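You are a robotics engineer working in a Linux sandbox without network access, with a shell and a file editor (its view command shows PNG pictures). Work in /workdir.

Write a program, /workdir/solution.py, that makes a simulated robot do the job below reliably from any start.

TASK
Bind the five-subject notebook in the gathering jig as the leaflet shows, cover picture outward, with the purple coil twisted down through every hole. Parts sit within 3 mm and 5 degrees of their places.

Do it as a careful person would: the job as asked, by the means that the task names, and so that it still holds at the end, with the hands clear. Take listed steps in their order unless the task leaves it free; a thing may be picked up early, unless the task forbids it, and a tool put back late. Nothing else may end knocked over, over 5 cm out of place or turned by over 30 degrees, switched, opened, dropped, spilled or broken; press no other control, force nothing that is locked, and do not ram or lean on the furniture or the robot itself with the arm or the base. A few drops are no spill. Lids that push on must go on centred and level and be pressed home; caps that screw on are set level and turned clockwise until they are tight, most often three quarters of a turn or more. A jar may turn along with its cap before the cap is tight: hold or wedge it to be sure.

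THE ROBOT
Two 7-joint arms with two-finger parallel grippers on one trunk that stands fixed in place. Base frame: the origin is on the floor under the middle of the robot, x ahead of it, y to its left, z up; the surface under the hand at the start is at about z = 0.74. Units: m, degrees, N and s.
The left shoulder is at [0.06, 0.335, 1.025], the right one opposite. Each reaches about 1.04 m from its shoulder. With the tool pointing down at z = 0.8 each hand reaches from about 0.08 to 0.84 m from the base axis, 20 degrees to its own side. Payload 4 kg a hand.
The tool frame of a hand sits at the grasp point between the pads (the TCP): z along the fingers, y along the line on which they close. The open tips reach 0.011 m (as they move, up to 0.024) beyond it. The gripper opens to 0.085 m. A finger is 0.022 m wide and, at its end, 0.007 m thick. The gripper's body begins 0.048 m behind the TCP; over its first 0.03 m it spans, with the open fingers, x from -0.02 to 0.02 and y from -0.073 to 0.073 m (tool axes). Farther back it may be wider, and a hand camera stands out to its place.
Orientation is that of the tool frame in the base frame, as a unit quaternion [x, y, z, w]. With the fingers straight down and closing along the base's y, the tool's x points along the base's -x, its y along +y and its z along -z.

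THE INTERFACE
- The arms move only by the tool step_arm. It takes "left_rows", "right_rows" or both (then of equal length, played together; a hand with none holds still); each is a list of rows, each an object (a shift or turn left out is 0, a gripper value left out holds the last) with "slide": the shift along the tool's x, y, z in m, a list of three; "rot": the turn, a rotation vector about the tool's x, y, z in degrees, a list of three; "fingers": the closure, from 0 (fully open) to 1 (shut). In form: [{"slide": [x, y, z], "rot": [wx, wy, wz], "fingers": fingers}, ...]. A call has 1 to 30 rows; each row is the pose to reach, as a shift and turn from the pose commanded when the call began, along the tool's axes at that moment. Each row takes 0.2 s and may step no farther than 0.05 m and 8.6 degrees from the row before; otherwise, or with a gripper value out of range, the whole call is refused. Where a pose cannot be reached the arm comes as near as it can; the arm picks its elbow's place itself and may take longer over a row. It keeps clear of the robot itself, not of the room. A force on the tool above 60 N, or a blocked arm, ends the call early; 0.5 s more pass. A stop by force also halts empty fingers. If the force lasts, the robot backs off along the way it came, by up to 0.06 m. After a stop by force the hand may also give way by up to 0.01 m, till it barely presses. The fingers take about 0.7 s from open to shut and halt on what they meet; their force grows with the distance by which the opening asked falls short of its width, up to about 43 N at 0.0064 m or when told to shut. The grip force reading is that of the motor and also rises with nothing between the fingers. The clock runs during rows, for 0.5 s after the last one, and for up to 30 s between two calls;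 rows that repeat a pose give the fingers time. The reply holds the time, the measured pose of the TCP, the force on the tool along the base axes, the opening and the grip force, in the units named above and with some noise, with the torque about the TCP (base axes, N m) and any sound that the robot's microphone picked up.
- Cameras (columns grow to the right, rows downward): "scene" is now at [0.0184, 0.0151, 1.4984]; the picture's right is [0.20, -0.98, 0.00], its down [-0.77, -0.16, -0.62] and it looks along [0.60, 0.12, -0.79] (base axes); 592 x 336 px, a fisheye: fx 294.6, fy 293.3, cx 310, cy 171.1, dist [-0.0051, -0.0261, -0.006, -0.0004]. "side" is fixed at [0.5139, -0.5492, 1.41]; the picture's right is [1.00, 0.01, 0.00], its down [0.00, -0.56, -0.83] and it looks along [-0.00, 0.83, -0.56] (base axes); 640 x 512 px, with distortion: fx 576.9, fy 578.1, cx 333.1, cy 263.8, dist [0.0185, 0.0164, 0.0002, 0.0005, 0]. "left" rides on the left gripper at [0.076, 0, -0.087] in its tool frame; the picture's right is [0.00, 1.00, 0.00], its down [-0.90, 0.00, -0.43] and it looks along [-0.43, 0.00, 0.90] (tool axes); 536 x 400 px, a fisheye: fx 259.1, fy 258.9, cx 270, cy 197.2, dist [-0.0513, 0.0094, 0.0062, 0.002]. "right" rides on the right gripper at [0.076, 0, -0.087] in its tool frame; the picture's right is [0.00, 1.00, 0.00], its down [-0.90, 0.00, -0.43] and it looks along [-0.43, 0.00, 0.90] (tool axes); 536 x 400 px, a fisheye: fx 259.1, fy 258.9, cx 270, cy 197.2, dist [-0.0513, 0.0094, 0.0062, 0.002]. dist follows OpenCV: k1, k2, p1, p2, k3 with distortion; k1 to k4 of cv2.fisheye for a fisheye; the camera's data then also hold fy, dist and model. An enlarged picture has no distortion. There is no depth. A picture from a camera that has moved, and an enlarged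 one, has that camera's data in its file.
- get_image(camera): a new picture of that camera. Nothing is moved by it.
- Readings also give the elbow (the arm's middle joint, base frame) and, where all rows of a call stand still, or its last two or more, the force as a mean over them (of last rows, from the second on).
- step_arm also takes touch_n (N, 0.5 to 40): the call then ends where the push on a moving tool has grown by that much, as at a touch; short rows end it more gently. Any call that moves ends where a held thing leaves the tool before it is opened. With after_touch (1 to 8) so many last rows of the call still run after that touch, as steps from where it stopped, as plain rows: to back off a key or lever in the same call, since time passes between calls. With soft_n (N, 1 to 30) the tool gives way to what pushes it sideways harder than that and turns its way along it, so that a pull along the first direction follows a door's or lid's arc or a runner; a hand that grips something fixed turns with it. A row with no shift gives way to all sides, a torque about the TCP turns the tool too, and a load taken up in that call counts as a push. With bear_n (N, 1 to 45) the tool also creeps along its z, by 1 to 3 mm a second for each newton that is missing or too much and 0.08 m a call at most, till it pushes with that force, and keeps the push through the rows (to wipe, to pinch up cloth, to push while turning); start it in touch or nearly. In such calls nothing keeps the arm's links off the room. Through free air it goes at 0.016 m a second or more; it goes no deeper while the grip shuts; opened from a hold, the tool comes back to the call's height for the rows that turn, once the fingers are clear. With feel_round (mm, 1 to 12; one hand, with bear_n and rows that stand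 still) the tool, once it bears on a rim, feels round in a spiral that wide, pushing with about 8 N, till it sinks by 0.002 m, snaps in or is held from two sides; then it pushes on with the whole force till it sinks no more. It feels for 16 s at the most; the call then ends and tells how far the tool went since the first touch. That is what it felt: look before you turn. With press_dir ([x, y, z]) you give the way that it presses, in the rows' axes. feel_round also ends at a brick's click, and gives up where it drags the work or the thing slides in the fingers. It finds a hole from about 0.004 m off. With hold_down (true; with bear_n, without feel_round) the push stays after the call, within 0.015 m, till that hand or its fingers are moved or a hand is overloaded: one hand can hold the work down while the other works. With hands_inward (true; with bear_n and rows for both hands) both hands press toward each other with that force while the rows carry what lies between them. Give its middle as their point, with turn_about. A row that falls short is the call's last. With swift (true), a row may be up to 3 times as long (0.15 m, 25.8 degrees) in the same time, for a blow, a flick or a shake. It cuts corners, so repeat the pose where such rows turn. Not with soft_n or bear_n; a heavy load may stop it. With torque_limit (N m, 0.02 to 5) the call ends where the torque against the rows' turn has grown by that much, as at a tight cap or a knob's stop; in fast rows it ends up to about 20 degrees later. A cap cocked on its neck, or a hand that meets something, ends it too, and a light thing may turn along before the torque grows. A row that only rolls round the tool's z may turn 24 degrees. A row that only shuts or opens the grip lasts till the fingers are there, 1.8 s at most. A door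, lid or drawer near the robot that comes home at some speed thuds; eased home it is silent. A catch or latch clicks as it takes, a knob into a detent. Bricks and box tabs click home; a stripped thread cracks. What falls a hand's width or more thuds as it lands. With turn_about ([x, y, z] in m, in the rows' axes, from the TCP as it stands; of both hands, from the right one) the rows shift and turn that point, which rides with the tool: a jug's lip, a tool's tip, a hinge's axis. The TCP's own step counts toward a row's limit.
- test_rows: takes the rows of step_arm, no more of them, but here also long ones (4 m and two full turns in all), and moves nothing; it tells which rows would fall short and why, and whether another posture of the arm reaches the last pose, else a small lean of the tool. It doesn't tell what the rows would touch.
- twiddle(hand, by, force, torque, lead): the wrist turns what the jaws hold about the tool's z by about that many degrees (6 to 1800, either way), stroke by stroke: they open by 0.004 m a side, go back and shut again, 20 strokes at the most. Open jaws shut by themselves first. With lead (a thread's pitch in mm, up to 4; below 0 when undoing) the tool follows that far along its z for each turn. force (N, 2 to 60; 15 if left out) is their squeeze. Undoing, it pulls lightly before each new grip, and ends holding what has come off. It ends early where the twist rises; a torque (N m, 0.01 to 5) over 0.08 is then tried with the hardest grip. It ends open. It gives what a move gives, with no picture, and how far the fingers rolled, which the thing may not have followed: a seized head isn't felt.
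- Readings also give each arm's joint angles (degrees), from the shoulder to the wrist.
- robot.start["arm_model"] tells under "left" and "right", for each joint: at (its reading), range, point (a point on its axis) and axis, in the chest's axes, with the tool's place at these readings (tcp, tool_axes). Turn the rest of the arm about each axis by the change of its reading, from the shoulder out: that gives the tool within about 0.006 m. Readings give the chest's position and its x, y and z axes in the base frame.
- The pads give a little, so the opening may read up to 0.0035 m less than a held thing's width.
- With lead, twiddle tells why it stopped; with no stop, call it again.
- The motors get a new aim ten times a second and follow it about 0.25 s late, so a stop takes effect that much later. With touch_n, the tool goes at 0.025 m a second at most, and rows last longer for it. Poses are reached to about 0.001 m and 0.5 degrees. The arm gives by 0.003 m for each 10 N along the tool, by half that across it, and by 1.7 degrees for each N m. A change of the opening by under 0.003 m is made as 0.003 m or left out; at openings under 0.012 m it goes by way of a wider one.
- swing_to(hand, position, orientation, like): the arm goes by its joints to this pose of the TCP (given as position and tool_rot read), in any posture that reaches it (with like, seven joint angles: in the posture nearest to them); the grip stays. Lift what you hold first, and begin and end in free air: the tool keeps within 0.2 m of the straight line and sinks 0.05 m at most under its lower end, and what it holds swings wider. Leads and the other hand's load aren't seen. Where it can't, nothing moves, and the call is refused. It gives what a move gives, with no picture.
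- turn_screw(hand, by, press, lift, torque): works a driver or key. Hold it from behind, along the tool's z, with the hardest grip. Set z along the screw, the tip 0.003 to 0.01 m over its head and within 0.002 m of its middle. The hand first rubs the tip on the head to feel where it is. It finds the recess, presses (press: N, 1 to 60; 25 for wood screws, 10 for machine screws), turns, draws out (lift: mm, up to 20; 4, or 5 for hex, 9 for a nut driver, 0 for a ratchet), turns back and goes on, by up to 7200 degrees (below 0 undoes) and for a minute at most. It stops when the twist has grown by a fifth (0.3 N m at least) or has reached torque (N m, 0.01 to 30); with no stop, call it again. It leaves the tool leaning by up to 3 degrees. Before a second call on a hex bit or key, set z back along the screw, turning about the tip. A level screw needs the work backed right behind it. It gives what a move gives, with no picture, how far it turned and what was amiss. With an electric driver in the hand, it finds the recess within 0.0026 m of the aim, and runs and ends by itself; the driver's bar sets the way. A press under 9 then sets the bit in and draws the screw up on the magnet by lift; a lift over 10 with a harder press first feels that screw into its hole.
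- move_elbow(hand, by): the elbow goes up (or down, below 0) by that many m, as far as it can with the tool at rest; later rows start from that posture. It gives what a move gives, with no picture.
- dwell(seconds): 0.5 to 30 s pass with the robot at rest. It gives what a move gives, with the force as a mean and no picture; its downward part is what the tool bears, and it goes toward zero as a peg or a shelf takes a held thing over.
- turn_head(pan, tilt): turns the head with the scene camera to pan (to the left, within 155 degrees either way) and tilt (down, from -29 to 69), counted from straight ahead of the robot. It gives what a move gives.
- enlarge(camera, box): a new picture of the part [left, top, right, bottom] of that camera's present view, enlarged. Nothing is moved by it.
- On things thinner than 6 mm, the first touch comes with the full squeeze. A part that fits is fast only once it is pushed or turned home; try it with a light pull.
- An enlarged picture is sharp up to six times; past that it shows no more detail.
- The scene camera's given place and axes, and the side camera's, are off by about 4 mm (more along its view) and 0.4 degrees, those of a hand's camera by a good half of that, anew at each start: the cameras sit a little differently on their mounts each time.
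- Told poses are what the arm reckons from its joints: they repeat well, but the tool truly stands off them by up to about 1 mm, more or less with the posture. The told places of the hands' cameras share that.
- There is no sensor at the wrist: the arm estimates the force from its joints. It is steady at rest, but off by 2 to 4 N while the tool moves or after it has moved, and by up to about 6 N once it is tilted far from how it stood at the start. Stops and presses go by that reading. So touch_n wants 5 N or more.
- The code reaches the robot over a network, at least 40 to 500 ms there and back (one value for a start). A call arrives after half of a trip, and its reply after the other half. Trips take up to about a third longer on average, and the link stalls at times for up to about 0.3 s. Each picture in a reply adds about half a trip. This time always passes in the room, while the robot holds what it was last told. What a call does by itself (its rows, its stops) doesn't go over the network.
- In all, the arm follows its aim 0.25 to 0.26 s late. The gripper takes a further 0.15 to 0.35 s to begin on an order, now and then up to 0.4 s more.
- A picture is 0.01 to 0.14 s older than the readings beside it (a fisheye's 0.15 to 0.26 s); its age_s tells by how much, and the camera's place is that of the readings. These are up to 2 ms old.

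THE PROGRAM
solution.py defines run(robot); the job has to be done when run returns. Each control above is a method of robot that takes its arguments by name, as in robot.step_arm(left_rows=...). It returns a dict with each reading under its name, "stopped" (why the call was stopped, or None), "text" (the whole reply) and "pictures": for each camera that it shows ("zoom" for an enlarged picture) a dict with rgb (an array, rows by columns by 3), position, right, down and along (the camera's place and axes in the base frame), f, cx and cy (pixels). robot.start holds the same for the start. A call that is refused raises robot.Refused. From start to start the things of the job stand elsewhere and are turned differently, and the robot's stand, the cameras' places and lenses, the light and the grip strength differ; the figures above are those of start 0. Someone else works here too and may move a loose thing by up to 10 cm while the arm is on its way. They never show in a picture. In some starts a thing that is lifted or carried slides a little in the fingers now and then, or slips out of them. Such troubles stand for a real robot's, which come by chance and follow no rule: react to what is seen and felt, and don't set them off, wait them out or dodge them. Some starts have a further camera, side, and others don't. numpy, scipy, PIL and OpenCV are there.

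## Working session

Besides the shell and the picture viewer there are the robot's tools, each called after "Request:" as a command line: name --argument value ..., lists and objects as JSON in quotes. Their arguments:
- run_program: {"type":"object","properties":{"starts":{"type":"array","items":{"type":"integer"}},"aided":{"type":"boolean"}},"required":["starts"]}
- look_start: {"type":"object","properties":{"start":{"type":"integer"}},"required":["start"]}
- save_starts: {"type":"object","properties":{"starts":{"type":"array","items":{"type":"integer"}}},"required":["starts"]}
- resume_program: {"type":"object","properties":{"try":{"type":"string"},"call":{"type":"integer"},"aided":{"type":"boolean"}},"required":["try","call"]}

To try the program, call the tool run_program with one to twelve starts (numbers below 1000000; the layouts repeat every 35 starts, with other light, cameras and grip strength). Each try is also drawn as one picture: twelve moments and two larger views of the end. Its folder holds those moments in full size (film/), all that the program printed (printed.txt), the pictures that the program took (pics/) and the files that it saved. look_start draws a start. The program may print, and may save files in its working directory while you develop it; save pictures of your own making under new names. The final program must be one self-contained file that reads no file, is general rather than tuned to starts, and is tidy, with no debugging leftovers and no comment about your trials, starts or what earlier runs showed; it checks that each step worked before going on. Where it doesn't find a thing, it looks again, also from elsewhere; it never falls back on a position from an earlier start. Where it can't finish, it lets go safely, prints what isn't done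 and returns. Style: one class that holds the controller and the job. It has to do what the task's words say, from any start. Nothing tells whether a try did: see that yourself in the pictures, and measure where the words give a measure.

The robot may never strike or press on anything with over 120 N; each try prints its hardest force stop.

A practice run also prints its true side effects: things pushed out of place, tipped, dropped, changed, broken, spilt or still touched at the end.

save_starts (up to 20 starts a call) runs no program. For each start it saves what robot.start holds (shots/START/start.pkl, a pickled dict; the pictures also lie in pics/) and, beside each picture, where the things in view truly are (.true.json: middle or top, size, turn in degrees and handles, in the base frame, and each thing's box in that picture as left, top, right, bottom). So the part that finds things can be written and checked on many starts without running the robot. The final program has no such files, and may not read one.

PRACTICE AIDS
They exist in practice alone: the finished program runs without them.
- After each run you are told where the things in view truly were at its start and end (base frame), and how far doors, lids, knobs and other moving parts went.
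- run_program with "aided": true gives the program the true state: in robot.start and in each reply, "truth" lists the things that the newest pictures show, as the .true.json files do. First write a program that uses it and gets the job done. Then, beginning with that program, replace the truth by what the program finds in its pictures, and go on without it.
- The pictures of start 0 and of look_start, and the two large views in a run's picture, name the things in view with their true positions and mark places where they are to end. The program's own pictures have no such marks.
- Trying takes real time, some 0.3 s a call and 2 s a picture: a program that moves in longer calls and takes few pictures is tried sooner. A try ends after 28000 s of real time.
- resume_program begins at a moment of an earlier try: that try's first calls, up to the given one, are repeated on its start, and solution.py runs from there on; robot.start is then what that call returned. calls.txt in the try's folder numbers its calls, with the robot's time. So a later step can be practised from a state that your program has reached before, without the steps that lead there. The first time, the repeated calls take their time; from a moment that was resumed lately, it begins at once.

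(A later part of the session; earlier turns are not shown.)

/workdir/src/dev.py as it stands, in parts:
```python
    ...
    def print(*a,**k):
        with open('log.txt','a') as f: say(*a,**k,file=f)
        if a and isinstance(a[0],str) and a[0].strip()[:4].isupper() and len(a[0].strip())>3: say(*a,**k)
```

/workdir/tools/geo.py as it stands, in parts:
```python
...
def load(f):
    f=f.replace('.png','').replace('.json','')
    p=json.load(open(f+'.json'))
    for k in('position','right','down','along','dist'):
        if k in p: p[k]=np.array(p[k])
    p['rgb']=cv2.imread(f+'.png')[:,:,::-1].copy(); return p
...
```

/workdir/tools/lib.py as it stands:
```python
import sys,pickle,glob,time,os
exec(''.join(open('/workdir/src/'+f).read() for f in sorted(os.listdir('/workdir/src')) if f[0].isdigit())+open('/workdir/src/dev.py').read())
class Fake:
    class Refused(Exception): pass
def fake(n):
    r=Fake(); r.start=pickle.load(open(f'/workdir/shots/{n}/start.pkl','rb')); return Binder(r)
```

```bash
cd /workdir; for f in x9 x10 x11; do echo "== $f"; cat src/$f.py; done; sed -n 1,40p runs/018_start6/printed.txt | cut -c1-170; sed -n 1,30p runs/020_start6/printed.txt | cut -c1-170
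```

```text
== x9
def run(robot):
    b=b6(robot); h='left'
    d=undump('/workdir/runs/009_start6/d.pkl'); H0,off=d['H'],d['off']; print(off)
    S=b.jig@POCKET@SPINE; ims=[]; SR=shift(.5575,.1925,.7398)@POCKET@SPINE
    a=-46; b.aim[h]=S@shift(*off)@track(a)@inv(H0); H=H0@shift(-.0005,.0001,0)
    B=np.r_[-.0004,.0003,.0013,np.radians([-.1,-.3,0])]
    def W(a): return twist(B*np.clip((-130-a)/70,0,1))
    def R(dl): dl=np.radians(dl); return frame((0,0,0),(0,0,1),(0,np.cos(dl),-np.sin(dl)))
    HOLD=SR@twist(B)@turn(z=-27)@shift(0,-.004,.178)@R(5)
    def pic(): dev_measure(b,S,S@W(a)@track(a)); tr(robot.get_image(camera='scene'))
    def goal(a): return S@W(a)@track(a)@inv(H)
    def turnto(a0,a1): b.follow(h,[goal(x) for x in np.linspace(a0,a1,int(abs(a0-a1)/7)+2)[1:]]+[goal(a1)]); print(a1,(a1+180)%360-180,b.reading['left_contact_force'])
    b.move('right',SR@shift(0,-.09,.2)@R(25),HOLD@shift(z=-.04),opening=.045); b.move('right',HOLD,step=.015)
    for n in(-130,-240,-350): turnto(a,n); a=n; pic()
    Rel=inv(S@track(-50))@(S@track(-50)@inv(H)); g0=track(-50)@Rel; 
    for k in range(8):
        b.grip('right',.027); b.grip(h,.038)
        G=shift(z=track(a)[2,3]-track(-50)[2,3])@g0; G[:2,3]=(turn(z=-50)@np.diag([0,1,1,1])@inv(H))[:2,3]
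        H=inv(inv(track(a))@G)
        b.follow(h,[S@W(a)@turn(z=x)@G for x in np.linspace(-300,0,44)]+[goal(a)]); b.grip(h,.027); b.grip('right',.034)
        for n in(a-150,a-300): turnto(a,n); a=n; pic()
    dump('d.pkl',dict(a=a,H=H,aim=b.aim))
== x10
def run(robot):
    b=b6(robot); h='left'
    d=undump('/workdir/runs/009_start6/d.pkl'); H0,off=d['H'],d['off']
    S=b.jig@POCKET@SPINE; SR=shift(.5575,.1925,.7398)@POCKET@SPINE
    a=-46; b.aim[h]=S@shift(*off)@track(a)@inv(H0); H=H0@shift(-.0005,.0001,0)
    show(b,'right'); print(b.reading['right_joint angles'])
    HOLD=SR@grasp(.172,-125,82,-1,.008); PRE=shift(0,-.03,.06)@HOLD@shift(z=-.12)
    b.move('right',shift(-.03,-.10,.08)@b.aim['right'],opening=.045)
    qs=[q for q in b.postures('right',PRE) if b.play('right',q,[HOLD])]; print([np.degrees(q).round() for q in qs])
    q=min(qs,key=lambda q:abs(q[6])+.3*abs(q[2]))
    blocks=[block(b.jig@POCKET,-STACK,0,-WIDTH/2,WIDTH/2,0,HEIGHT),block(b.jig,-1,1,-1,1,-1,0.06)]
    print([round(room_left(b.balls('right',p,.045),blocks,b.balls('left',b.joints('left'),.03)),3) for p in np.linspace(b.joints('right'),q,15)])
    b.swing('right',PRE,q); show(b,'right')
    s=[b.look('right')]
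    b.move('right',HOLD@shift(z=-.04)); b.move('right',HOLD,step=.015); show(b,'right'); print(b.reading['right_joint angles'])
    s+=[b.look('right'),b.zoom('right',moved(SR,box(-.02,.02,-.03,.02,.06,.17))),b.look('scene')]
    tr(robot.get_image(camera='scene'))
    dump('d.pkl',dict(a=a,H=H,aim=b.aim,s=s))
== x11
COVER=sheet_shape(.0018); REST=sheet_shape(STACK-.0025); COVER_AT=inv(SPINE)@shift(-STACK+.0018)
class T:
  def __init__(s,robot):
    s.b=b6(robot); s.robot=robot; s.SL=s.b.jig@POCKET@SPINE; s.SR=shift(.5575,.1925,.7398)@POCKET@SPINE; s.dev=np.eye(4); s.ims=[]
  def gauge(s,tag='',ref=False):
    b=s.b; sh=b.look('right'); sh['give']=SHOT_GIVE*.1
    cover=body(COVER,s.SR@COVER_AT,(2,2,2,1,1,1)); coil=body(COIL,s.SR@s.dev@track(s.a),(3,3,3,2,2,.05))
    scr=[body(REST,s.SR@inv(SPINE)),body(JIG,s.SR@inv(POCKET@SPINE))]
    fit([sh],[cover,coil],[3,2,1.2,.8,.6],screens=scr)
    if ref: s.SR=cover['pose']@inv(COVER_AT)
    s.dev=inv(s.SR)@coil['pose']@inv(track(s.a))
    zt=track(s.a)[2,3]; M=shift(z=(zt+TOP_HOLE)/2); K=shift(0,HOLE_Y,TOP_HOLE)
    tt=np.arange(-1.5,2,.01); w=wire_strength([sh],coil['pose'],tt,scr+[cover]); c=np.cumsum(np.nan_to_num(.1-w)); best=tt[c>=c.max()-1e-6]
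    print(tag,s.a,'coil',mm(inv(M)@s.dev@M)[:5],'%.2f'%coil['support'],'cover',mm(inv(s.SR@COVER_AT@K)@cover['pose']@K),'%.2f'%cover['support'],'tip %d..%d'%(best[0]*360,best[-1]*360),b.reading['left_contact_force'])
    s.ims.append(sh['rgb'][:330,130:460]); s.sh=sh
  def sweep(s,by,bias):
    b=s.b; H=inv(b.aim['left'])@s.SL@s.dev@track(s.a); e=untwist(inv(bias)@s.dev); n=int(abs(by)/6)+1
    b.follow('left',[s.SL@bias@twist(e*max(0,1-(i+1)/3))@track(s.a-by*min(1,(i+1)/n))@inv(H) for i in range(n+1)])
    s.a-=by; s.dev=bias
  def top(s): return track(s.a)[2,3]+COIL_LENGTH
  def back(s,az0,az1,beta,z):
    b=s.b; b.follow('left',[s.SL@grasp(z,x,beta) for x in np.r_[np.linspace(az0,az1,int(abs(az0-az1)/8)+2),az1]])
def run(robot):
    t=T(robot); b=t.b; d=undump('/workdir/runs/018_start6/d.pkl'); b.aim=d['aim']; t.a=-46
    t.gauge('ref',True); print(mm(inv(t.SL)@t.SR))
    b.move('right',t.SR@grasp(.172,-125,82,-1,.008),opening=.036); t.gauge('centred')
    b.grip('right',.027); t.gauge('both'); b.grip('left',.05); t.gauge('right')
    b.move('left',b.aim['left']@shift(z=-.06))
    G=t.SL@grasp(t.top()-.028,-130,30); PRE=G@shift(z=-.07)
    q=[q for q in b.postures('left',PRE) if b.play('left',q,[G,t.SL@grasp(.28,-190,30),t.SL@grasp(.28,-250,30)])][0]; print(np.degrees(q).round())
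    b.swing('left',PRE,q); b.move('left',G,opening=.045)
    for k in range(12):
        b.grip('left',.027); b.grip('right',.036); t.gauge('start')
        B=shift(0,.0003,.0008*np.clip((-100-t.a)/100,0,1)+.0003)
        for _ in range(2): t.sweep(60,B); t.gauge('  seg')
        tr(robot.get_image(camera='scene'))
        b.grip('right',.027); b.grip('left',.042); t.back(-250,-130,30,t.top()-.028)
    sheet_of(t.ims[3::3],'o.png',4); dump('d.pkl',dict(a=t.a,aim=b.aim,SR=t.SR,dev=t.dev))
 r 405.4 [0.5786, 0.1051, 0.9572] F [-1.0, 0.3, -3.1] T [0.11, 0.08, -0.17] w 0.0853 j7 -25.7 
[-3.2, 70.2, -29.9, 85.3, 93.0, -66.6, -25.7]
[array([  -7.,   49.,  -62.,  123.,    0.,  -43., -145.]), array([   0.,   40.,  -48.,  124.,   11.,  -44., -164.]), array([ -10.,   53.,  -68.,  123.,   -5.,  -44., -136
[np.float64(0.153), np.float64(0.157), np.float64(0.141), np.float64(0.128), np.float64(0.119), np.float64(0.115), np.float64(0.114), np.float64(0.111), np.float64(0.102)
 r 414.0 [0.5108, 0.1131, 1.0309] F [-0.4, -0.3, -2.8] T [-0.05, -0.17, 0.03] w 0.0452 j7 -130.8 
 r 418.4 [0.5756, 0.2405, 0.9424] F [-0.8, -1.1, -2.6] T [-0.11, -0.04, 0.05] w 0.0452 j7 -126.9 
[7.9, 71.4, -62.2, 99.8, -3.4, -42.1, -126.9]
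   T (20 1 0|0 80) (18 1 0|0 80) (16 1 1|0 80) (13 1 1|0 80) (11 1 2|0 80) (9 1 2|0 80) (6 0 2|0 80) (40 58 152|-44 83)
ref -46 coil [ 0.12  0.46  0.27  0.31 -0.34] 0.59 cover [-0. -0.  0.  0.  0.  0.] 0.97 tip -79..115 [-0.3, 1.9, 0.0]
[ 1.7   2.47 -0.29  0.04  0.44  0.05]
centred -46 coil [-0.07  0.56  0.03  0.3  -0.31] 0.58 cover [-0.27  0.12 -0.24  0.08 -0.08 -0.05] 0.98 tip -79..115 [-0.3, 1.7, 0.1]
both -46 coil [ 0.33  0.22  0.05  0.2  -0.44] 0.58 cover [-0.26  0.   -0.23  0.12 -0.12 -0.03] 0.98 tip -82..118 [0.0, 2.1, -0.1]
right -46 coil [ 0.34  0.29  0.14  0.2  -0.43] 0.58 cover [-0.32  0.12 -0.16  0.09 -0.12 -0.  ] 0.98 tip -82..118 [-0.3, 2.1, 0.0]
[ 31.  30.  10.  57.  19.  92. -69.]
start -46 coil [ 0.43  0.35 -0.33 -0.01 -0.57] 0.58 cover [-0.15  0.26 -0.24 -0.05 -0.07  0.01] 0.96 tip -82..118 [0.9, -0.2, 1.0]
  seg -106 coil [ 0.46 -0.87  0.28  0.51 -0.06] 0.57 cover [-0.46  0.1  -0.25  0.06 -0.11  0.03] 0.99 tip -21..183 [0.2, 0.0, 0.6]
  seg -166 coil [-0.37 -0.71 -0.3   0.54 -0.08] 0.57 cover [-0.27  0.18 -0.27  0.03 -0.04 -0.03] 0.98 tip -3..-3 [0.7, 0.7, 0.5]
   T (20 1 0|0 80) (18 0 0|0 80) (16 0 1|0 80) (13 0 1|0 80) (11 0 2|0 80) (9 1 2|0 80) (6 1 2|0 80) (40 57 149|196 100)
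start -166 coil [-0.59 -0.41 -0.24  0.31 -0.33] 0.58 cover [-0.34  0.25 -0.22  0.08 -0.15 -0.  ] 0.98 tip -3..-3 [0.2, -0.3, -1.3]
  seg -226 coil [ 0.66  0.21  1.1   0.72 -0.14] 0.59 cover [-0.29  1.04 -0.07  0.04 -0.08  0.1 ] 0.98 tip -7..-7 [0.6, -0.4, -0.4]
  seg -286 coil [-0.31 -0.89 -0.48  0.51  0.15] 0.59 cover [-0.15  1.21 -0.12 -0.07  0.08  0.13] 0.97 tip -197..3 [0.4, -2.4, -0.6]
   T (20 2 0|0 80) (18 0 0|0 80) (16 0 1|0 80) (13 0 1|0 80) (11 0 2|0 80) (9 0 2|0 80) (6 1 2|0 80) (40 56 145|76 88)
start -286 coil [-0.78 -0.98 -0.54 -0.05 -0.15] 0.59 cover [ 0.02  0.99  0.04 -0.04 -0.04  0.1 ] 0.97 tip -194..0 [-1.0, -1.0, 1.4]
  seg -346 coil [ 1.87 -0.88  1.24  0.45 -0.4 ] 0.58 cover [-0.1   1.49  0.03 -0.06 -0.05 -0.01] 0.97 tip -147..72 [1.3, -0.6, -0.2]
  seg -406 coil [ 0.99  0.05  0.19  0.85 -0.17] 0.59 cover [-0.1   1.61 -0.04 -0.05  0.02  0.11] 0.98 tip -82..126 [0.6, -1.2, -0.7]
   T (20 2 0|0 80) (18 1 0|0 80) (16 1 1|0 80) (13 0 1|0 80) (11 0 2|0 80) (8 1 2|0 80) (6 2 2|0 80) (40 57 142|-42 82)
start -406 coil [-0.65  1.31 -0.31  0.62 -0.33] 0.59 cover [-0.    1.43  0.01 -0.07  0.07  0.09] 0.97 tip -75..115 [1.7, 0.4, -0.2]
  seg -466 coil [ 0.82 -1.33  1.08  0.35 -0.07] 0.59 cover [-0.07  1.45  0.   -0.06  0.    0.1 ] 0.97 tip -25..-25 [-1.2, 0.1, 0.1]
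  seg -526 coil [-0.01 -0.61  0.09  0.47 -0.09] 0.60 cover [-0.24  1.2  -0.02  0.02  0.01  0.13] 0.96 tip -3..-3 [0.9, 1.9, -0.3]
   T (20 1 0|0 80) (18 1 0|0 80) (16 0 1|0 80) (13 0 1|0 80) (11 0 2|0 80) (8 1 2|0 80) (6 2 2|0 80) (38 58 139|197 100)
start -526 coil [-0.29  0.02 -0.35  0.1  -0.28] 0.61 cover [-0.16  1.86 -0.16 -0.09  0.    0.1 ] 0.96 tip -3..-3 [1.5, -0.4, 0.3]
  seg -586 coil [ 0.33 -0.03  1.29  0.75  0.03] 0.61 cover [-0.33  1.63 -0.08 -0.05  0.05  0.15] 0.96 tip -7..-7 [0.2, -2.1, 2.1]
  seg -646 coil [-0.86 -0.81  0.24  0.45  0.36] 0.61 cover [-0.65  1.21 -0.1   0.07 -0.1   0.16] 0.96 tip -208..-208 [0.8, -0.5, -0.2]
   T (20 2 0|0 80) (18 1 0|0 80) (16 0 1|0 80) (13 0 1|0 80) (11 0 2|0 80) (8 0 2|0 80) (6 2 2|0 80) (38 57 137|78 88)
start -646 coil [-1.77 -0.55 -0.14 -0.04  0.13] 0.63 cover [-0.28  1.31 -0.24 -0.06 -0.02  0.1 ] 0.95 tip -197..-197 [0.8, -0.4, 0.3]
  seg -706 coil [ 1.09 -0.83  1.54  0.38 -0.31] 0.61 cover [-0.34  1.43 -0.13  0.02  0.04  0.11] 0.96 tip -154..-154 [-0.7, -0.2, 0.4]
  seg -766 coil [-0.96  0.18 -0.08  0.89  0.06] 0.62 cover [-0.15  1.8  -0.22 -0.15  0.13  0.15] 0.98 tip -79..-79 [0.2, -0.1, -1.3]
   T (20 2 0|0 80) (18 1 0|0 80) (16 1 1|0 80) (13 0 1|0 80) (11 0 2|0 80) (8 1 2|0 80) (6 2 2|0 80) (37 57 133|-41 82)
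```

```bash
cd /workdir; wc -l runs/022_start6/printed.txt; sed -n '1,12p;44,72p' runs/022_start6/printed.txt | cut -c1-130; echo ...; tail -34 runs/022_start6/printed.txt | cut -c1-170; cat tools/g4.py | head -40
```

```text
194 runs/022_start6/printed.txt
 -1485 az -130 coil [-1.9  1.4 -0.7  0.3  0. ] 0.76 cover [-0.6  1.5 -0.2] 0.97 lag 0 (-75)
 -1545 az -190 coil [ 0.2 -1.1  1.5  0.6  0. ] 0.70 cover [-1.1  1.6 -0.2] 0.94 lag 0 (-32)
 -1605 az -250 coil [-0.  -0.8  0.1  0.4 -0.3] 0.69 cover [-1.1  1.2 -0.2] 0.96 lag 0 (-327)
regrip 0.2695 15.0 [-9.0, 33.6, -3.3, 72.4, -26.9, 78.3, 79.8]
 -1605 az -130 coil [-0.4 -0.1 -0.  -0.1 -0.4] 0.75 cover [-0.7  1.4 -0.3] 0.96 lag 0 (-323)
 -1712 az -190 coil [ 0.5 -0.8  0.9  0.5 -0.3] 0.72 cover [-0.5  1.4 -0.1] 0.96 lag -46 (-262)
 -1772 az -250 coil [-0.1 -0.6  0.5  0.6  0. ] 0.74 cover [-0.4  1.3 -0.3] 0.96 lag 0 (-158)
regrip 0.265 15.0 [0.9, 36.3, 0.3, 63.2, -14.1, 85.6, 69.7]
 -1772 az -130 coil [-0.3 -0.4  0.2  0.2 -0.4] 0.77 cover [-0.3  1.6 -0.3] 0.96 lag 0 (-158)
 -1832 az -190 coil [ 1.4  0.   0.6  0.4 -0.3] 0.75 cover [-0.4  1.8 -0.2] 0.96 lag 0 (-104)
 -1892 az -250 coil [-0.2 -0.6  1.2  0.5 -0.2] 0.71 cover [-0.5  1.4 -0.2] 0.95 lag 0 (-39)
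regrip 0.2618 15.0 [0.7, 36.2, -0.2, 64.1, -13.7, 84.7, 69.7]
 -2696 az -250 coil [ 1.7  0.8 -0.2  0.4  2.3] 0.28 cover [ 1.8  1.7 -0. ] 0.76 lag 0 (10)
regrip 0.2402 15.0 [-2.1, 36.0, -1.5, 68.8, -15.8, 80.5, 72.7]
 -2696 az -130 coil [ 0.8  0.2 -1.  -1.4  1.3] 0.41 cover [ 2.   1.9 -0. ] 0.73 lag 0 (21)
 -2756 az -190 coil [ 1.9 -0.2  0.5  0.4 -0.1] 0.37 cover [ 2.3  1.9 -0.2] 0.75 lag 0 (3)
 -2816 az -250 coil [ 1.5 -0.4  0.4 -0.1 -0.4] 0.41 cover [ 2.1  2.6 -0.2] 0.74 lag 0 (25)
 -2762 az -250 coil [ 1.5  1.  -0.2 -0.2  1.6] 0.26 cover [ 2.4  2.9 -0.1] 0.70 lag 54 (64)
regrip 0.237 15.0 [-1.6, 35.8, -0.7, 69.9, -16.0, 79.4, 73.0]
 -2773 az -130 coil [-0.2  0.9 -1.2 -1.4  1.9] 0.42 cover [ 2.6  2.8 -0.1] 0.73 lag -10 (-25)
 -2833 az -190 coil [ 1.6 -0.8  1.4 -0.  -0.4] 0.36 cover [2.3 2.  0. ] 0.71 lag 0 (-183)
 -2893 az -250 coil [ 0.6 -1.1  0.7 -0.2 -0.1] 0.41 cover [ 2.3  2.  -0.1] 0.75 lag 0 (-122)
 -2893 az -250 coil [-0.5 -0.4 -1.  -0.5  3.1] 0.42 cover [ 2.   1.9 -0. ] 0.72 lag 0 (-93)
regrip 0.2349 15.0 [-1.4, 36.0, -0.5, 70.1, -16.2, 79.2, 73.3]
 -2893 az -130 coil [-0.4  0.1 -1.2 -1.5  1.8] 0.46 cover [2.5 2.  0. ] 0.73 lag 0 (-97)
 -2953 az -190 coil [ 1.3 -0.8  0.8  0.  -0.3] 0.36 cover [ 2.3  2.2 -0. ] 0.72 lag 0 (-61)
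 -3013 az -250 coil [ 0.9 -0.7  0.8  0.3 -0.2] 0.42 cover [ 2.3  3.2 -0.1] 0.69 lag 0 (-10)
 -3017 az -250 coil [ 1.2 -0.6 -0.6  0.   1.2] 0.46 cover [ 2.8  3.8 -0.2] 0.68 lag -3 (-10)
regrip 0.2317 15.0 [-1.3, 35.9, -0.4, 70.6, -16.3, 78.7, 73.3]
 -3017 az -130 coil [ 0.6  0.5 -1.  -1.1  1.1] 0.45 cover [ 3.2  4.1 -0.2] 0.79 lag 0 (0)
 -3077 az -190 coil [ 1.6 -1.1  0.7  0.1 -0.1] 0.38 cover [ 2.8  3.5 -0.1] 0.72 lag 0 (-35)
 -3137 az -250 coil [ 1.7 -0.4  1.1  0.2 -0.6] 0.43 cover [ 2.1  2.8 -0.1] 0.68 lag 0 (10)
 -3137 az -250 coil [ 0.8  0.7 -0.8  0.1  2.9] 0.40 cover [ 2.5  3.3 -0.2] 0.69 lag 0 (10)
regrip 0.2284 15.0 [-0.6, 35.8, 0.0, 71.1, -15.7, 78.0, 73.0]
 -3137 az -130 coil [ 0.8  0.7 -0.9 -1.1  1.3] 0.45 cover [ 2.7  3.9 -0.2] 0.70 lag 0 (10)
 -3197 az -190 coil [ 1.5 -1.   1.2  0.2 -0.3] 0.38 cover [ 2.5  2.6 -0. ] 0.73 lag 0 (-179)
 -3257 az -250 coil [ 1.9 -0.1  0.1  0.2 -0.3] 0.45 cover [ 2.8  3.5 -0.1] 0.75 lag 0 (-122)
 -3257 az -250 coil [ 1.8 -0.3 -0.6 -0.5  1.4] 0.44 cover [ 2.7  3.6 -0. ] 0.70 lag 0 (-107)
regrip 0.2252 15.0 [-0.8, 36.2, -0.1, 71.1, -15.8, 77.9, 73.2]
 -3257 az -130 coil [ 0.   0.9 -1.  -1.2  1.7] 0.50 cover [ 2.6  3.5 -0.1] 0.70 lag 0 (79)
 -3317 az -190 coil [ 1.9 -1.   1.4  0.5 -0.3] 0.38 cover [2.4 2.8 0.1] 0.68 lag 0 (-64)
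...
 -5342 az -300 coil [ 1.8 -0.7 -0.5 -0.6  0. ] 0.71 cover [ 5.4  7.4 -0.2] 0.79 lag 0 (-187)
regrip 0.1691 0.0 [4.3, 43.0, -7.8, 66.0, 4.3, 81.6, 108.4]
 -5342 az -240 coil [-0.6 -0.5 -0.4 -0.  -0.3] 0.75 cover [ 4.7  6.8 -0.1] 0.84 lag 0 (-176)
 -5402 az -300 coil [ 2.1 -0.6  0.7  0.3 -0.2] 0.79 cover [ 4.6  7.3 -0. ] 0.76 lag 0 (82)
 -5402 az -300 coil [ 3.  -0.6 -0.3 -0.4  0. ] 0.74 cover [ 4.8  7.2 -0.1] 0.73 lag 0 (-118)
regrip 0.1675 0.0 [4.7, 42.9, -6.7, 66.3, 3.1, 81.1, 109.0]
 -5402 az -240 coil [ 0.3 -0.5  0.   0.1 -0.4] 0.69 cover [ 4.2  6.8 -0. ] 0.68 lag 0 (-107)
 -5462 az -300 coil [ 1.1 -0.4  0.6  0.4 -0.2] 0.78 cover [ 4.6  6.3 -0.2] 0.75 lag 0 (136)
 -5462 az -300 coil [ 1.7 -0.8 -0.4 -0.3  0. ] 0.82 cover [ 4.6  6.4 -0.2] 0.76 lag 0 (-61)
regrip 0.1659 0.0 [4.4, 43.1, -7.1, 66.4, 3.3, 81.1, 109.0]
 -5462 az -240 coil [-0.9 -0.7 -0.5 -0.3 -0.4] 0.72 cover [ 4.   5.4 -0.2] 0.75 lag 0 (-64)
 -5515 az -300 coil [ 1.6 -0.6  0.9  0.4 -0.3] 0.79 cover [ 4.   5.5 -0.1] 0.71 lag 7 (201)
 -5515 az -300 coil [ 2.2 -1.  -0.3 -0.2  0.1] 0.83 cover [ 4.2  5.7 -0.1] 0.73 lag 0 (-10)
regrip 0.1645 0.0 [4.5, 42.8, -7.4, 67.1, 3.9, 80.3, 108.6]
 -5515 az -240 coil [-0.7 -0.9 -0.4  0.2  0. ] 0.70 cover [ 4.   4.7 -0. ] 0.72 lag 0 (-7)
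 -5575 az -300 coil [ 2.2 -0.5  1.   0.5 -0.3] 0.79 cover [ 4.   5.3 -0. ] 0.71 lag 0 (0)
 -5575 az -300 coil [ 2.8 -0.8 -0.2 -0.2  0.1] 0.82 cover [ 4.2  5.5 -0.1] 0.73 lag 0 (-3)
regrip 0.1629 0.0 [3.8, 43.1, -8.1, 67.0, 3.8, 80.1, 108.6]
 -5575 az -240 coil [-0.1 -0.7 -0.4 -0.1 -0.7] 0.71 cover [ 4.2  5.3 -0.1] 0.73 lag 0 (0)
 -5635 az -300 coil [ 2.4 -0.4  0.9  0.1 -0.7] 0.84 cover [ 4.3  6.2 -0.1] 0.70 lag 0 (-7)
 -5635 az -300 coil [ 3.1 -0.6 -0.2 -0.5  0. ] 0.81 cover [ 4.5  6.4 -0.1] 0.73 lag 0 (3)
regrip 0.1613 0.0 [4.7, 42.9, -7.0, 67.6, 3.6, 79.6, 108.8]
 -5635 az -240 coil [-0.4 -1.  -0.4  0.2 -0.3] 0.71 cover [ 4.3  5.7 -0.2] 0.72 lag 0 (3)
 -5695 az -300 coil [ 1.4 -0.9  0.4  0.3 -0.1] 0.89 cover [ 4.4  5.6 -0.3] 0.76 lag 0 (-500)
 -5695 az -300 coil [ 1.8 -0.9 -0.4 -0.1 -0.2] 0.89 cover [ 4.6  5.7 -0.2] 0.75 lag 0 (-496)
regrip 0.1597 0.0 [4.2, 43.4, -7.4, 67.1, 3.5, 80.1, 108.7]
 -5691 az -240 coil [-0.6 -0.8 -0.6 -0.  -0.3] 0.70 cover [ 3.8  4.7 -0.2] 0.73 lag 3 (14)
 -5751 az -300 coil [ 1.8 -0.9  1.3  0.3 -0.8] 0.88 cover [ 4.1  5.3 -0.1] 0.70 lag 0 (-453)
 -5751 az -300 coil [ 2.9 -0.2 -0.2 -0.2 -0.3] 0.88 cover [ 4.3  5.5 -0.1] 0.75 lag 0 (-446)
regrip 0.1581 0.0 [4.2, 42.9, -7.7, 68.2, 4.0, 79.0, 108.3]
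 -5751 az -240 coil [-0.9 -0.4 -0.4  0.1  0. ] 0.76 cover [ 3.9  5.8 -0.2] 0.73 lag 0 (-428)
 -5774 az -263 coil [ 0.8 -0.   0.9  0.1 -0.3] 0.78 cover [ 4.5  5.7 -0.2] 0.76 lag 0 (-421)
 -5774 az -263 coil [ 1.8 -0.2 -0.5 -0.6 -0.2] 0.84 cover [ 4.7  5.8 -0.2] 0.76 lag 0 (-417)
   T (20 1 0|0 80) (18 0 0|0 80) (16 0 1|0 80) (13 0 1|0 80) (11 0 2|0 80) (9 1 2|0 80) (6 2 2|0 80) (15 58 0|-5 80)
exec(open('/workdir/tools/lib.py').read()); b=fake(6)
b.mount['right']=twist(np.r_[np.array([-.74,1.6,-1.29])/1000,np.radians([-.05,.12,.22])])
d=undump('runs/022_start6/d.pkl'); seen=d['seen']; f=sorted(glob.glob('runs/022_start6/pics/*right.png'))
L=[l.split() for l in open('runs/022_start6/printed.txt') if ' az ' in l]
a=-1486;az=-130;ims=[];COVER_PLACE=shift(.0018-STACK); pocket=seen@inv(SPINE); out=[]
for i,(fn,l) in enumerate(zip(f,L)):
    z=int(l[2]); 
    if z<az and not(z==-240): a-=az-z
    az=z
    if i<31: continue
    sh=dict(load_shot(b,fn),give=SHOT_GIVE/10)
    screens=[body(sheet_shape(STACK-.0025),pocket),body(JIG,pocket@inv(POCKET)),hand_screen(sh['eye']@inv(HAND_CAMERA),0)]
    cover=body(SHEETS['cover'],pocket@COVER_PLACE,(1,2,1,.5,.5,.5)); coil=body(COIL,seen@track(a),(2,2,2,1.5,1.5,.05))
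    fit([sh],[cover,coil],(3,3,2,1.2,.8,.6),screens)
    turns=np.arange(-2,2,.01); w=wire_strength([sh],coil['pose'],turns,screens+[cover]); out.append((a,w))
    sc=np.cumsum(np.nan_to_num(.1-w)); corner=(0,HOLE_Y,TOP_HOLE); drag=moved(inv(pocket)@cover['pose'],corner)-moved(COVER_PLACE,corner)
    M=shift(z=(max(0,track(a)[2,3])+TOP_HOLE)/2)
    if i%6==1 or i>143: print(i,a,az,mm(inv(M)@inv(seen)@coil['pose']@inv(track(a))@M)[:5].round(1),'%.2f'%coil['support'],(drag*1000).round(1),'%.2f'%cover['support'],'best %d deficit %.2f'%(360*turns[sc.argmax()],sc.max()-sc[200]))
    if i in(62,149): ims.append(overlay([sh],[cover,coil],screens=screens,scale=2.6)[:800,400:1000])
cv2.imwrite('v/a.png',np.concatenate(ims+[cv2.resize(np.uint8(np.dstack([np.where(np.isnan(W:=np.array([w for a,w in out])),c,np.clip(W*600+40,0,255)) for c in(120,0,0)])),(500,800),interpolation=0)],1))
```

```bash
cd /workdir; ls start0 start0/pics; python - <<'EOF'
import json
d=json.load(open('/workdir/shots/6/pics/000_scene.true.json')); print([k for k in d]); 
for t in d['things'][:12]: print(t)
EOF
```

```text
start0:
pics

start0/pics:
000_left.json
000_left.png
000_right.json
000_right.png
000_scene.json
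000_scene.png
000_side.json
000_side.png
['time_s', 'things']
{'name': 'back board', 'centre': [0.565, -0.041, 0.829], 'size': [0.105, 0.148, 0.002], 'yaw': -82.0, 'tilt': 80, 'foot_top_z': [0.756, 0.902], 'box': [331, 226, 371, 263]}
{'name': 'punched section', 'centre': [0.619, 0.389, 0.829], 'size': [0.105, 0.148, 0.002], 'yaw': -81.0, 'tilt': 80, 'foot_top_z': [0.756, 0.902], 'box': [198, 198, 235, 232]}
{'name': 'punched section', 'centre': [0.688, -0.024, 0.829], 'size': [0.105, 0.148, 0.002], 'yaw': -82.0, 'tilt': 80, 'foot_top_z': [0.756, 0.902], 'box': [329, 196, 364, 232]}
{'name': 'punched section', 'centre': [0.497, 0.369, 0.829], 'size': [0.105, 0.148, 0.002], 'yaw': -81.0, 'tilt': 80, 'foot_top_z': [0.756, 0.902], 'box': [189, 226, 231, 263]}
{'name': 'punched section', 'centre': [0.504, -0.05, 0.829], 'size': [0.105, 0.148, 0.002], 'yaw': -82.0, 'tilt': 80, 'foot_top_z': [0.756, 0.902], 'box': [332, 244, 374, 279]}
{'name': 'punched section', 'centre': [0.627, -0.032, 0.829], 'size': [0.105, 0.148, 0.002], 'yaw': -82.0, 'tilt': 80, 'foot_top_z': [0.756, 0.902], 'box': [330, 211, 361, 246]}
{'name': 'front cover', 'centre': [0.559, 0.379, 0.829], 'size': [0.105, 0.148, 0.002], 'yaw': -81.0, 'tilt': 80, 'foot_top_z': [0.756, 0.902], 'box': [194, 212, 233, 247]}
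{'name': 'short binding coil', 'centre': [0.422, 0.357, 0.837], 'size': [0.03, 0.171, 0.03], 'yaw': -81.0, 'tilt': 92, 'foot_top_z': [0.751, 0.923], 'box': [191, 245, 217, 285]}
{'name': 'collating rack', 'centre': [0.518, 0.372, 0.78], 'size': [0.12, 0.25, 0.08], 'yaw': -81.0, 'tilt': 0, 'foot_top_z': [0.74, 0.82], 'box': [187, 221, 244, 293]}
{'name': 'sample board', 'centre': [0.463, -0.178, 0.755], 'size': [0.052, 0.125, 0.002], 'yaw': -90.0, 'tilt': 0, 'foot_top_z': [0.754, 0.756], 'box': [380, 272, 404, 312]}
{'name': 'collating rack', 'centre': [0.586, -0.038, 0.77], 'size': [0.12, 0.25, 0.06], 'yaw': -82.0, 'tilt': 0, 'foot_top_z': [0.74, 0.8], 'box': [325, 221, 372, 292]}
{'name': 'sample board', 'centre': [0.463, -0.26, 0.755], 'size': [0.052, 0.125, 0.002], 'yaw': -90.0, 'tilt': 0, 'foot_top_z': [0.754, 0.756], 'box': [405, 272, 432, 313]}
```

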